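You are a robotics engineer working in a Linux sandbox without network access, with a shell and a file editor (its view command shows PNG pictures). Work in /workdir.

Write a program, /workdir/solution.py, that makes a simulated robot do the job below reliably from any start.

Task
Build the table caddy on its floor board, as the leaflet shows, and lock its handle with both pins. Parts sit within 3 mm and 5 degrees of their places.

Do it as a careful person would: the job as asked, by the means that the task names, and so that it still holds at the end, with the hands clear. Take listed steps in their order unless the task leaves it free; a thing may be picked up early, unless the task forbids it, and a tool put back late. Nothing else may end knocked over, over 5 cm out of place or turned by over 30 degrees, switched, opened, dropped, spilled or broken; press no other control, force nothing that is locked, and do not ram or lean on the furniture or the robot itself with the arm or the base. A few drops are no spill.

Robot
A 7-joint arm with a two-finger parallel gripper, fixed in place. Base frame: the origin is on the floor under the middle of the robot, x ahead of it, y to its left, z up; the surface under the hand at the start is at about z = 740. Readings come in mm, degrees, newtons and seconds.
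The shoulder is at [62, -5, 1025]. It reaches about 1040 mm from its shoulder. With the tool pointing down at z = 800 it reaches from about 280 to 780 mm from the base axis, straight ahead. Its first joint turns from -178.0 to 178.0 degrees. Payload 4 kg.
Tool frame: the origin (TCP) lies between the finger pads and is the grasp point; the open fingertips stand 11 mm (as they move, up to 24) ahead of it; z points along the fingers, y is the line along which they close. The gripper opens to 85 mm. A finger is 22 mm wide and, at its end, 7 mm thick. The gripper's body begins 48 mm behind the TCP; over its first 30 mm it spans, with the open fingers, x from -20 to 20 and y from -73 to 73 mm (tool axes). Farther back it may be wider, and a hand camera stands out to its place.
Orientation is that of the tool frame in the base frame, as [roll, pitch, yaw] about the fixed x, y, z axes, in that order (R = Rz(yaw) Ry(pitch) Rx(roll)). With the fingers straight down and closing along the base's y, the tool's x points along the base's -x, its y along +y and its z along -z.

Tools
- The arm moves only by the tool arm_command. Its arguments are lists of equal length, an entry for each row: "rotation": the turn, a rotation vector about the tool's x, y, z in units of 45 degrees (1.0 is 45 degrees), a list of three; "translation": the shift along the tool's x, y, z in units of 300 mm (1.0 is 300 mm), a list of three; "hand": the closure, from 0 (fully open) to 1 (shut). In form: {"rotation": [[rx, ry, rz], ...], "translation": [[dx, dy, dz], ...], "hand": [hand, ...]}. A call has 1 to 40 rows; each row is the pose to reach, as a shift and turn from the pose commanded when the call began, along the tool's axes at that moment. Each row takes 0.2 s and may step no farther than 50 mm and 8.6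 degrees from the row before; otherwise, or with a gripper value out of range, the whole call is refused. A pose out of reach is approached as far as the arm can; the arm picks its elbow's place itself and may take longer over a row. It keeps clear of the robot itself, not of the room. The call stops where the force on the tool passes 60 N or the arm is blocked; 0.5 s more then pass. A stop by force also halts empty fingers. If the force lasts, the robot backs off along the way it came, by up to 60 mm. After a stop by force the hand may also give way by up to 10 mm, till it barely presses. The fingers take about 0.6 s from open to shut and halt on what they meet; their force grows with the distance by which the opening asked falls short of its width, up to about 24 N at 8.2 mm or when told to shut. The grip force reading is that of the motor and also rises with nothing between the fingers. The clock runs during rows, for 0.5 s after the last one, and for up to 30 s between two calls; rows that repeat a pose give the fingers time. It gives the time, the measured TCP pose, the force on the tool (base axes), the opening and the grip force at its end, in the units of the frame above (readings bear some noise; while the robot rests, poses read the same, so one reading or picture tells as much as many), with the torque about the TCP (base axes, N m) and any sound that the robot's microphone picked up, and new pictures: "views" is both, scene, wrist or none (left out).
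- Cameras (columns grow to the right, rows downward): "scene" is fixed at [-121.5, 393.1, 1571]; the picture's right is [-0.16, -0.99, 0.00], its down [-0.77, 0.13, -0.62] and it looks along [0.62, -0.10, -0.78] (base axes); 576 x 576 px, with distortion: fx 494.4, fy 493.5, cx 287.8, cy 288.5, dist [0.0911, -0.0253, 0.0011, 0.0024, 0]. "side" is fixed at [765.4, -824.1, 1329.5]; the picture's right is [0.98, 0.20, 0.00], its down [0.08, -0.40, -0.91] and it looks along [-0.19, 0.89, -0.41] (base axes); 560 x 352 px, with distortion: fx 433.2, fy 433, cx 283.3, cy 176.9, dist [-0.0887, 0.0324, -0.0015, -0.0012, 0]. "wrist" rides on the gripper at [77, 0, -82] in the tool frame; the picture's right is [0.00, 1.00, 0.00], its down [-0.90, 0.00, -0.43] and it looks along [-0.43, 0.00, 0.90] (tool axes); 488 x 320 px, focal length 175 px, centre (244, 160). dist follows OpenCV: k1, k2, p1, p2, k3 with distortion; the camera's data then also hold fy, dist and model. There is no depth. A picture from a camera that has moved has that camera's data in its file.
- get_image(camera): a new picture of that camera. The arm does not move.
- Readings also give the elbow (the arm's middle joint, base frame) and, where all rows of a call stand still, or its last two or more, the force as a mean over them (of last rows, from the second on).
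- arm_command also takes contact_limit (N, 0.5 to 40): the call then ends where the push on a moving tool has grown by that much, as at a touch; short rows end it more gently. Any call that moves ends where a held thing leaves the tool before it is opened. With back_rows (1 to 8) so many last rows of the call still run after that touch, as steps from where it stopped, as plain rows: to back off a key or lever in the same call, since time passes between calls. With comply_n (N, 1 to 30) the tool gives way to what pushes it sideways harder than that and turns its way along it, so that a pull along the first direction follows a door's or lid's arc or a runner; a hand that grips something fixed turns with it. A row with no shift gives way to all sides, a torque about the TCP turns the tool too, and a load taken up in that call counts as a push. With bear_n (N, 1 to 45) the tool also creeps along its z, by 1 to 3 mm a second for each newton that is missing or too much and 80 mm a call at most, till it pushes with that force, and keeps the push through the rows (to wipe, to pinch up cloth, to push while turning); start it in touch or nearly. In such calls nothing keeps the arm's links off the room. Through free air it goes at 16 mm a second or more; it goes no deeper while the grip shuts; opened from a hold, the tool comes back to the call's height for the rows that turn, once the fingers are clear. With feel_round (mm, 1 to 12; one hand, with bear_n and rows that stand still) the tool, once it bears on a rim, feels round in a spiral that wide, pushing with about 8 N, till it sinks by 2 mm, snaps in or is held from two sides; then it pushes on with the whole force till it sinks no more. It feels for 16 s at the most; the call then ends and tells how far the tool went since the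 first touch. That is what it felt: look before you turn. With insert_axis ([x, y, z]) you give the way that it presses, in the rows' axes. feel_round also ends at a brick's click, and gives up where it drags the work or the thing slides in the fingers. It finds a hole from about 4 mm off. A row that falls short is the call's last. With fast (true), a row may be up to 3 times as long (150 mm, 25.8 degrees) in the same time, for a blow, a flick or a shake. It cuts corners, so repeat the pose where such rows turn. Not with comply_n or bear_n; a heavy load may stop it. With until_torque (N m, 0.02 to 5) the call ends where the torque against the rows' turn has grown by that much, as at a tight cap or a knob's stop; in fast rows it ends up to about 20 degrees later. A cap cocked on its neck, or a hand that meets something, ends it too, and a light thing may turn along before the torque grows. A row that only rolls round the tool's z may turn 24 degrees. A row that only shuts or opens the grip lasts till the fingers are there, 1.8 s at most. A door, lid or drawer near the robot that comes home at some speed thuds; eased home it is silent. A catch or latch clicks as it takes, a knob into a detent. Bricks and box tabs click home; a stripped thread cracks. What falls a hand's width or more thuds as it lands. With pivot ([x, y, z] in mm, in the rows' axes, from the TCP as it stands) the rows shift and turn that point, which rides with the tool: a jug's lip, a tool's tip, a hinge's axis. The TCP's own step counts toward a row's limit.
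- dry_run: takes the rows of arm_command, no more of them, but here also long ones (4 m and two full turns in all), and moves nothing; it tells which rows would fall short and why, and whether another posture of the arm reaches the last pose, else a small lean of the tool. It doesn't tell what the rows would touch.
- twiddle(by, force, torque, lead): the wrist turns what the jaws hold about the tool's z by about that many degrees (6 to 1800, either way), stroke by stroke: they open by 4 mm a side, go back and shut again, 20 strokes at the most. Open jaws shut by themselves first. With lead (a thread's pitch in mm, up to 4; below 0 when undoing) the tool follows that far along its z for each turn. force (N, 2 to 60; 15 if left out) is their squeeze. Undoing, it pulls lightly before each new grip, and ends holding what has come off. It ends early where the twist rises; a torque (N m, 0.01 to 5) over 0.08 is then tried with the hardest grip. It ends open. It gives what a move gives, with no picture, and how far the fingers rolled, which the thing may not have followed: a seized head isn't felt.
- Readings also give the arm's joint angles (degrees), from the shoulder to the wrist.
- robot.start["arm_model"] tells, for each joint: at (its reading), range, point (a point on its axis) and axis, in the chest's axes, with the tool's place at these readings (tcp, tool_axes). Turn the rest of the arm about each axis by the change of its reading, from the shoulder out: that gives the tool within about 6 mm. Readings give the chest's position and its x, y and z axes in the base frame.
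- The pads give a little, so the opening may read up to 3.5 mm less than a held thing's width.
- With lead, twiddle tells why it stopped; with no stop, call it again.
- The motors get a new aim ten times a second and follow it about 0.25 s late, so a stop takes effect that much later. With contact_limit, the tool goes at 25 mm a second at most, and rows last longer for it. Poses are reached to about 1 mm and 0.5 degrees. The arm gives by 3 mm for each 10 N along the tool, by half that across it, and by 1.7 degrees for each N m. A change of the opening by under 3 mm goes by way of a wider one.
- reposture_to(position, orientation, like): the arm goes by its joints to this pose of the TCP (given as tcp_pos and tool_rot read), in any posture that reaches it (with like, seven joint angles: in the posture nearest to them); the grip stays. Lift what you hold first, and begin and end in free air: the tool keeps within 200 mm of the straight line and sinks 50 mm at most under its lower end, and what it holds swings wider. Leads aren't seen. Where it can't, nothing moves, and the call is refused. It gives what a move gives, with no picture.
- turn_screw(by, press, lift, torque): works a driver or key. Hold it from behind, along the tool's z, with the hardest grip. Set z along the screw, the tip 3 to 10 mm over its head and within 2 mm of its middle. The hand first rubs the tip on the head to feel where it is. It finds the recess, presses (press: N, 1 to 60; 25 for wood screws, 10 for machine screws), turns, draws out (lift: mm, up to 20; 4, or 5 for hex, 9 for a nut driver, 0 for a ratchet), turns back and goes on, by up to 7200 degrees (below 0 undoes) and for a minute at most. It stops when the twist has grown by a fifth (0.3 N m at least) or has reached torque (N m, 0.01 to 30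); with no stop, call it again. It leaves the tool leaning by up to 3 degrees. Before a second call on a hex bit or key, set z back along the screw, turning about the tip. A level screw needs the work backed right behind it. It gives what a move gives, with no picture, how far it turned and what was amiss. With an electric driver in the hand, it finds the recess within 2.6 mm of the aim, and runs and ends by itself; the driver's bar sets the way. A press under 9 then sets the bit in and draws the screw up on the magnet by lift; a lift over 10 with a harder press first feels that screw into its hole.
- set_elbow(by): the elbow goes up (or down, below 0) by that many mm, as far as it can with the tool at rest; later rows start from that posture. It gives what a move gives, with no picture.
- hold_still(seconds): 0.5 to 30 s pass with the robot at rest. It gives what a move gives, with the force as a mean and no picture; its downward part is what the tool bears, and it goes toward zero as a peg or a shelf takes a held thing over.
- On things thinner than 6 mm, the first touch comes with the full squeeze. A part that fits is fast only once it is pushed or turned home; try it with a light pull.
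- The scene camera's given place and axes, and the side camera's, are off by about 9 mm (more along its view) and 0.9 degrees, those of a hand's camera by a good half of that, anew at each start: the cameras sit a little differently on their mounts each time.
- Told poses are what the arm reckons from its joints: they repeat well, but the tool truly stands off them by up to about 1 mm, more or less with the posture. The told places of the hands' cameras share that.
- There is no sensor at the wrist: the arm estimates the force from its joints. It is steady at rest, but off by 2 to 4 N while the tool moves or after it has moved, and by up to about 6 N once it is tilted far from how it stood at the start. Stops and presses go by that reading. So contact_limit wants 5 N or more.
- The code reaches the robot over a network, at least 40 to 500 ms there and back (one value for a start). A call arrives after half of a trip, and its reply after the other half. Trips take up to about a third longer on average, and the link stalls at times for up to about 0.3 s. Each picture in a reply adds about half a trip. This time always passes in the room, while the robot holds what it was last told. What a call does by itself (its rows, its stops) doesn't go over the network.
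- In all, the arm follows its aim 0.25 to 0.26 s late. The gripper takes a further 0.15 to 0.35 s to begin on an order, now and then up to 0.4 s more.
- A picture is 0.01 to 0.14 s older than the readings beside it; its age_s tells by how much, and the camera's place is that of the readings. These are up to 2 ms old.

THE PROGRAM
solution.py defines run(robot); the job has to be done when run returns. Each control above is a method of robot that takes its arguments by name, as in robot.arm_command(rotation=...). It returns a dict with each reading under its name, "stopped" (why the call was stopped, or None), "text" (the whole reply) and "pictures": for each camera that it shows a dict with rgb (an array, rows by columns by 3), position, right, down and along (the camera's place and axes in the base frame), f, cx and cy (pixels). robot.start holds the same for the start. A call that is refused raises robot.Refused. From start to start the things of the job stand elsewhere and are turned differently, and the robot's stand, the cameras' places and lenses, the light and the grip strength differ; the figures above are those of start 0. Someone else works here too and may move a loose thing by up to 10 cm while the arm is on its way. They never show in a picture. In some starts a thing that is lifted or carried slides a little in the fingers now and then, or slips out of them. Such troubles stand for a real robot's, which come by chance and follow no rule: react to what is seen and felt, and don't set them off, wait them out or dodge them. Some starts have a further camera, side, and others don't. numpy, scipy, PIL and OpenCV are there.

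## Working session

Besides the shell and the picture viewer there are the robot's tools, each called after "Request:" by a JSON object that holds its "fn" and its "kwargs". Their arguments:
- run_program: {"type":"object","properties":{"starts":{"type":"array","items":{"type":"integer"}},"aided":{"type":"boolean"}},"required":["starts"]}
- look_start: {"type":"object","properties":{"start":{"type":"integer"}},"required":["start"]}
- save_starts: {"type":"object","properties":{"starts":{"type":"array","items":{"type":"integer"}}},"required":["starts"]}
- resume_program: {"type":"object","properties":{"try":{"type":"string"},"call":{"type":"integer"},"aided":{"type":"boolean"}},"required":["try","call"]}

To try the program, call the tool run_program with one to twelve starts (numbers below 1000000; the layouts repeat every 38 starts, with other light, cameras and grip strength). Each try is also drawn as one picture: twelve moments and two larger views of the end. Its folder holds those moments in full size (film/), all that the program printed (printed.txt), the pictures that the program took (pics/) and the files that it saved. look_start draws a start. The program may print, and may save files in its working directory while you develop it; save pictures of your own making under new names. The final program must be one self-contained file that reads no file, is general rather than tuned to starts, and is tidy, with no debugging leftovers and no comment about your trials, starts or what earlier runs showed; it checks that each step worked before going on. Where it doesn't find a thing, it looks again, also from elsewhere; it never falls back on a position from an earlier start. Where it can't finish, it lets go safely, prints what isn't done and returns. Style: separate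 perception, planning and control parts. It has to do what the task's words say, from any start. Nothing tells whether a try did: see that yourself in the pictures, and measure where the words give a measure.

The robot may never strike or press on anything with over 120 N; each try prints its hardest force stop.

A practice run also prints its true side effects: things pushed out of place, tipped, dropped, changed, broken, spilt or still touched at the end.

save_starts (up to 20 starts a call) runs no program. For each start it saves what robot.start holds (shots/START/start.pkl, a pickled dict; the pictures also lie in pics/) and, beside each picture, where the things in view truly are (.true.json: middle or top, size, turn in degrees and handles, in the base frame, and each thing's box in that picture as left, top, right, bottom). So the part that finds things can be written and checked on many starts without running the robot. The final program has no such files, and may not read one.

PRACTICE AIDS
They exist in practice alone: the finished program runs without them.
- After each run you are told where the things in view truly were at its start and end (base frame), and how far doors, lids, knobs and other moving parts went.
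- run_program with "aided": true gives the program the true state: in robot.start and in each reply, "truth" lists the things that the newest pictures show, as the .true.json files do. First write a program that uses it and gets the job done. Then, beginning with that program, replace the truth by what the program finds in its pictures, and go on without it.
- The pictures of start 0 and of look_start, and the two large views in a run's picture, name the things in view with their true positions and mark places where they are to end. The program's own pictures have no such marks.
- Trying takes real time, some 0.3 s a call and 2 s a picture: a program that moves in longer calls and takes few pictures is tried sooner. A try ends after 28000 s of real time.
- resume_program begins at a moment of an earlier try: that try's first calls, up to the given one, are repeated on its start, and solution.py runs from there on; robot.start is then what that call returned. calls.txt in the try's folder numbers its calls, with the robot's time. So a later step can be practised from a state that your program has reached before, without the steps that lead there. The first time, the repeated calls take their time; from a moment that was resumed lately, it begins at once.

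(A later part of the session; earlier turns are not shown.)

View /workdir/v/tl2.jpg

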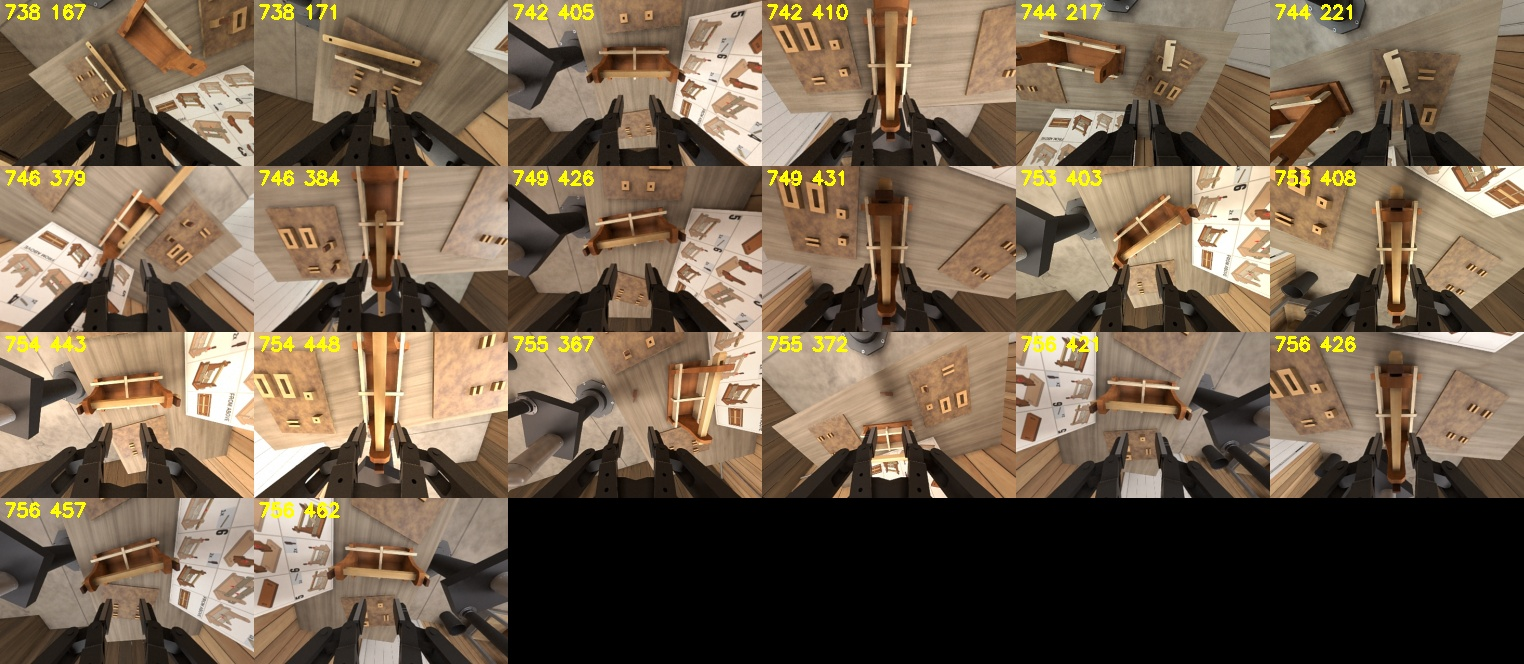

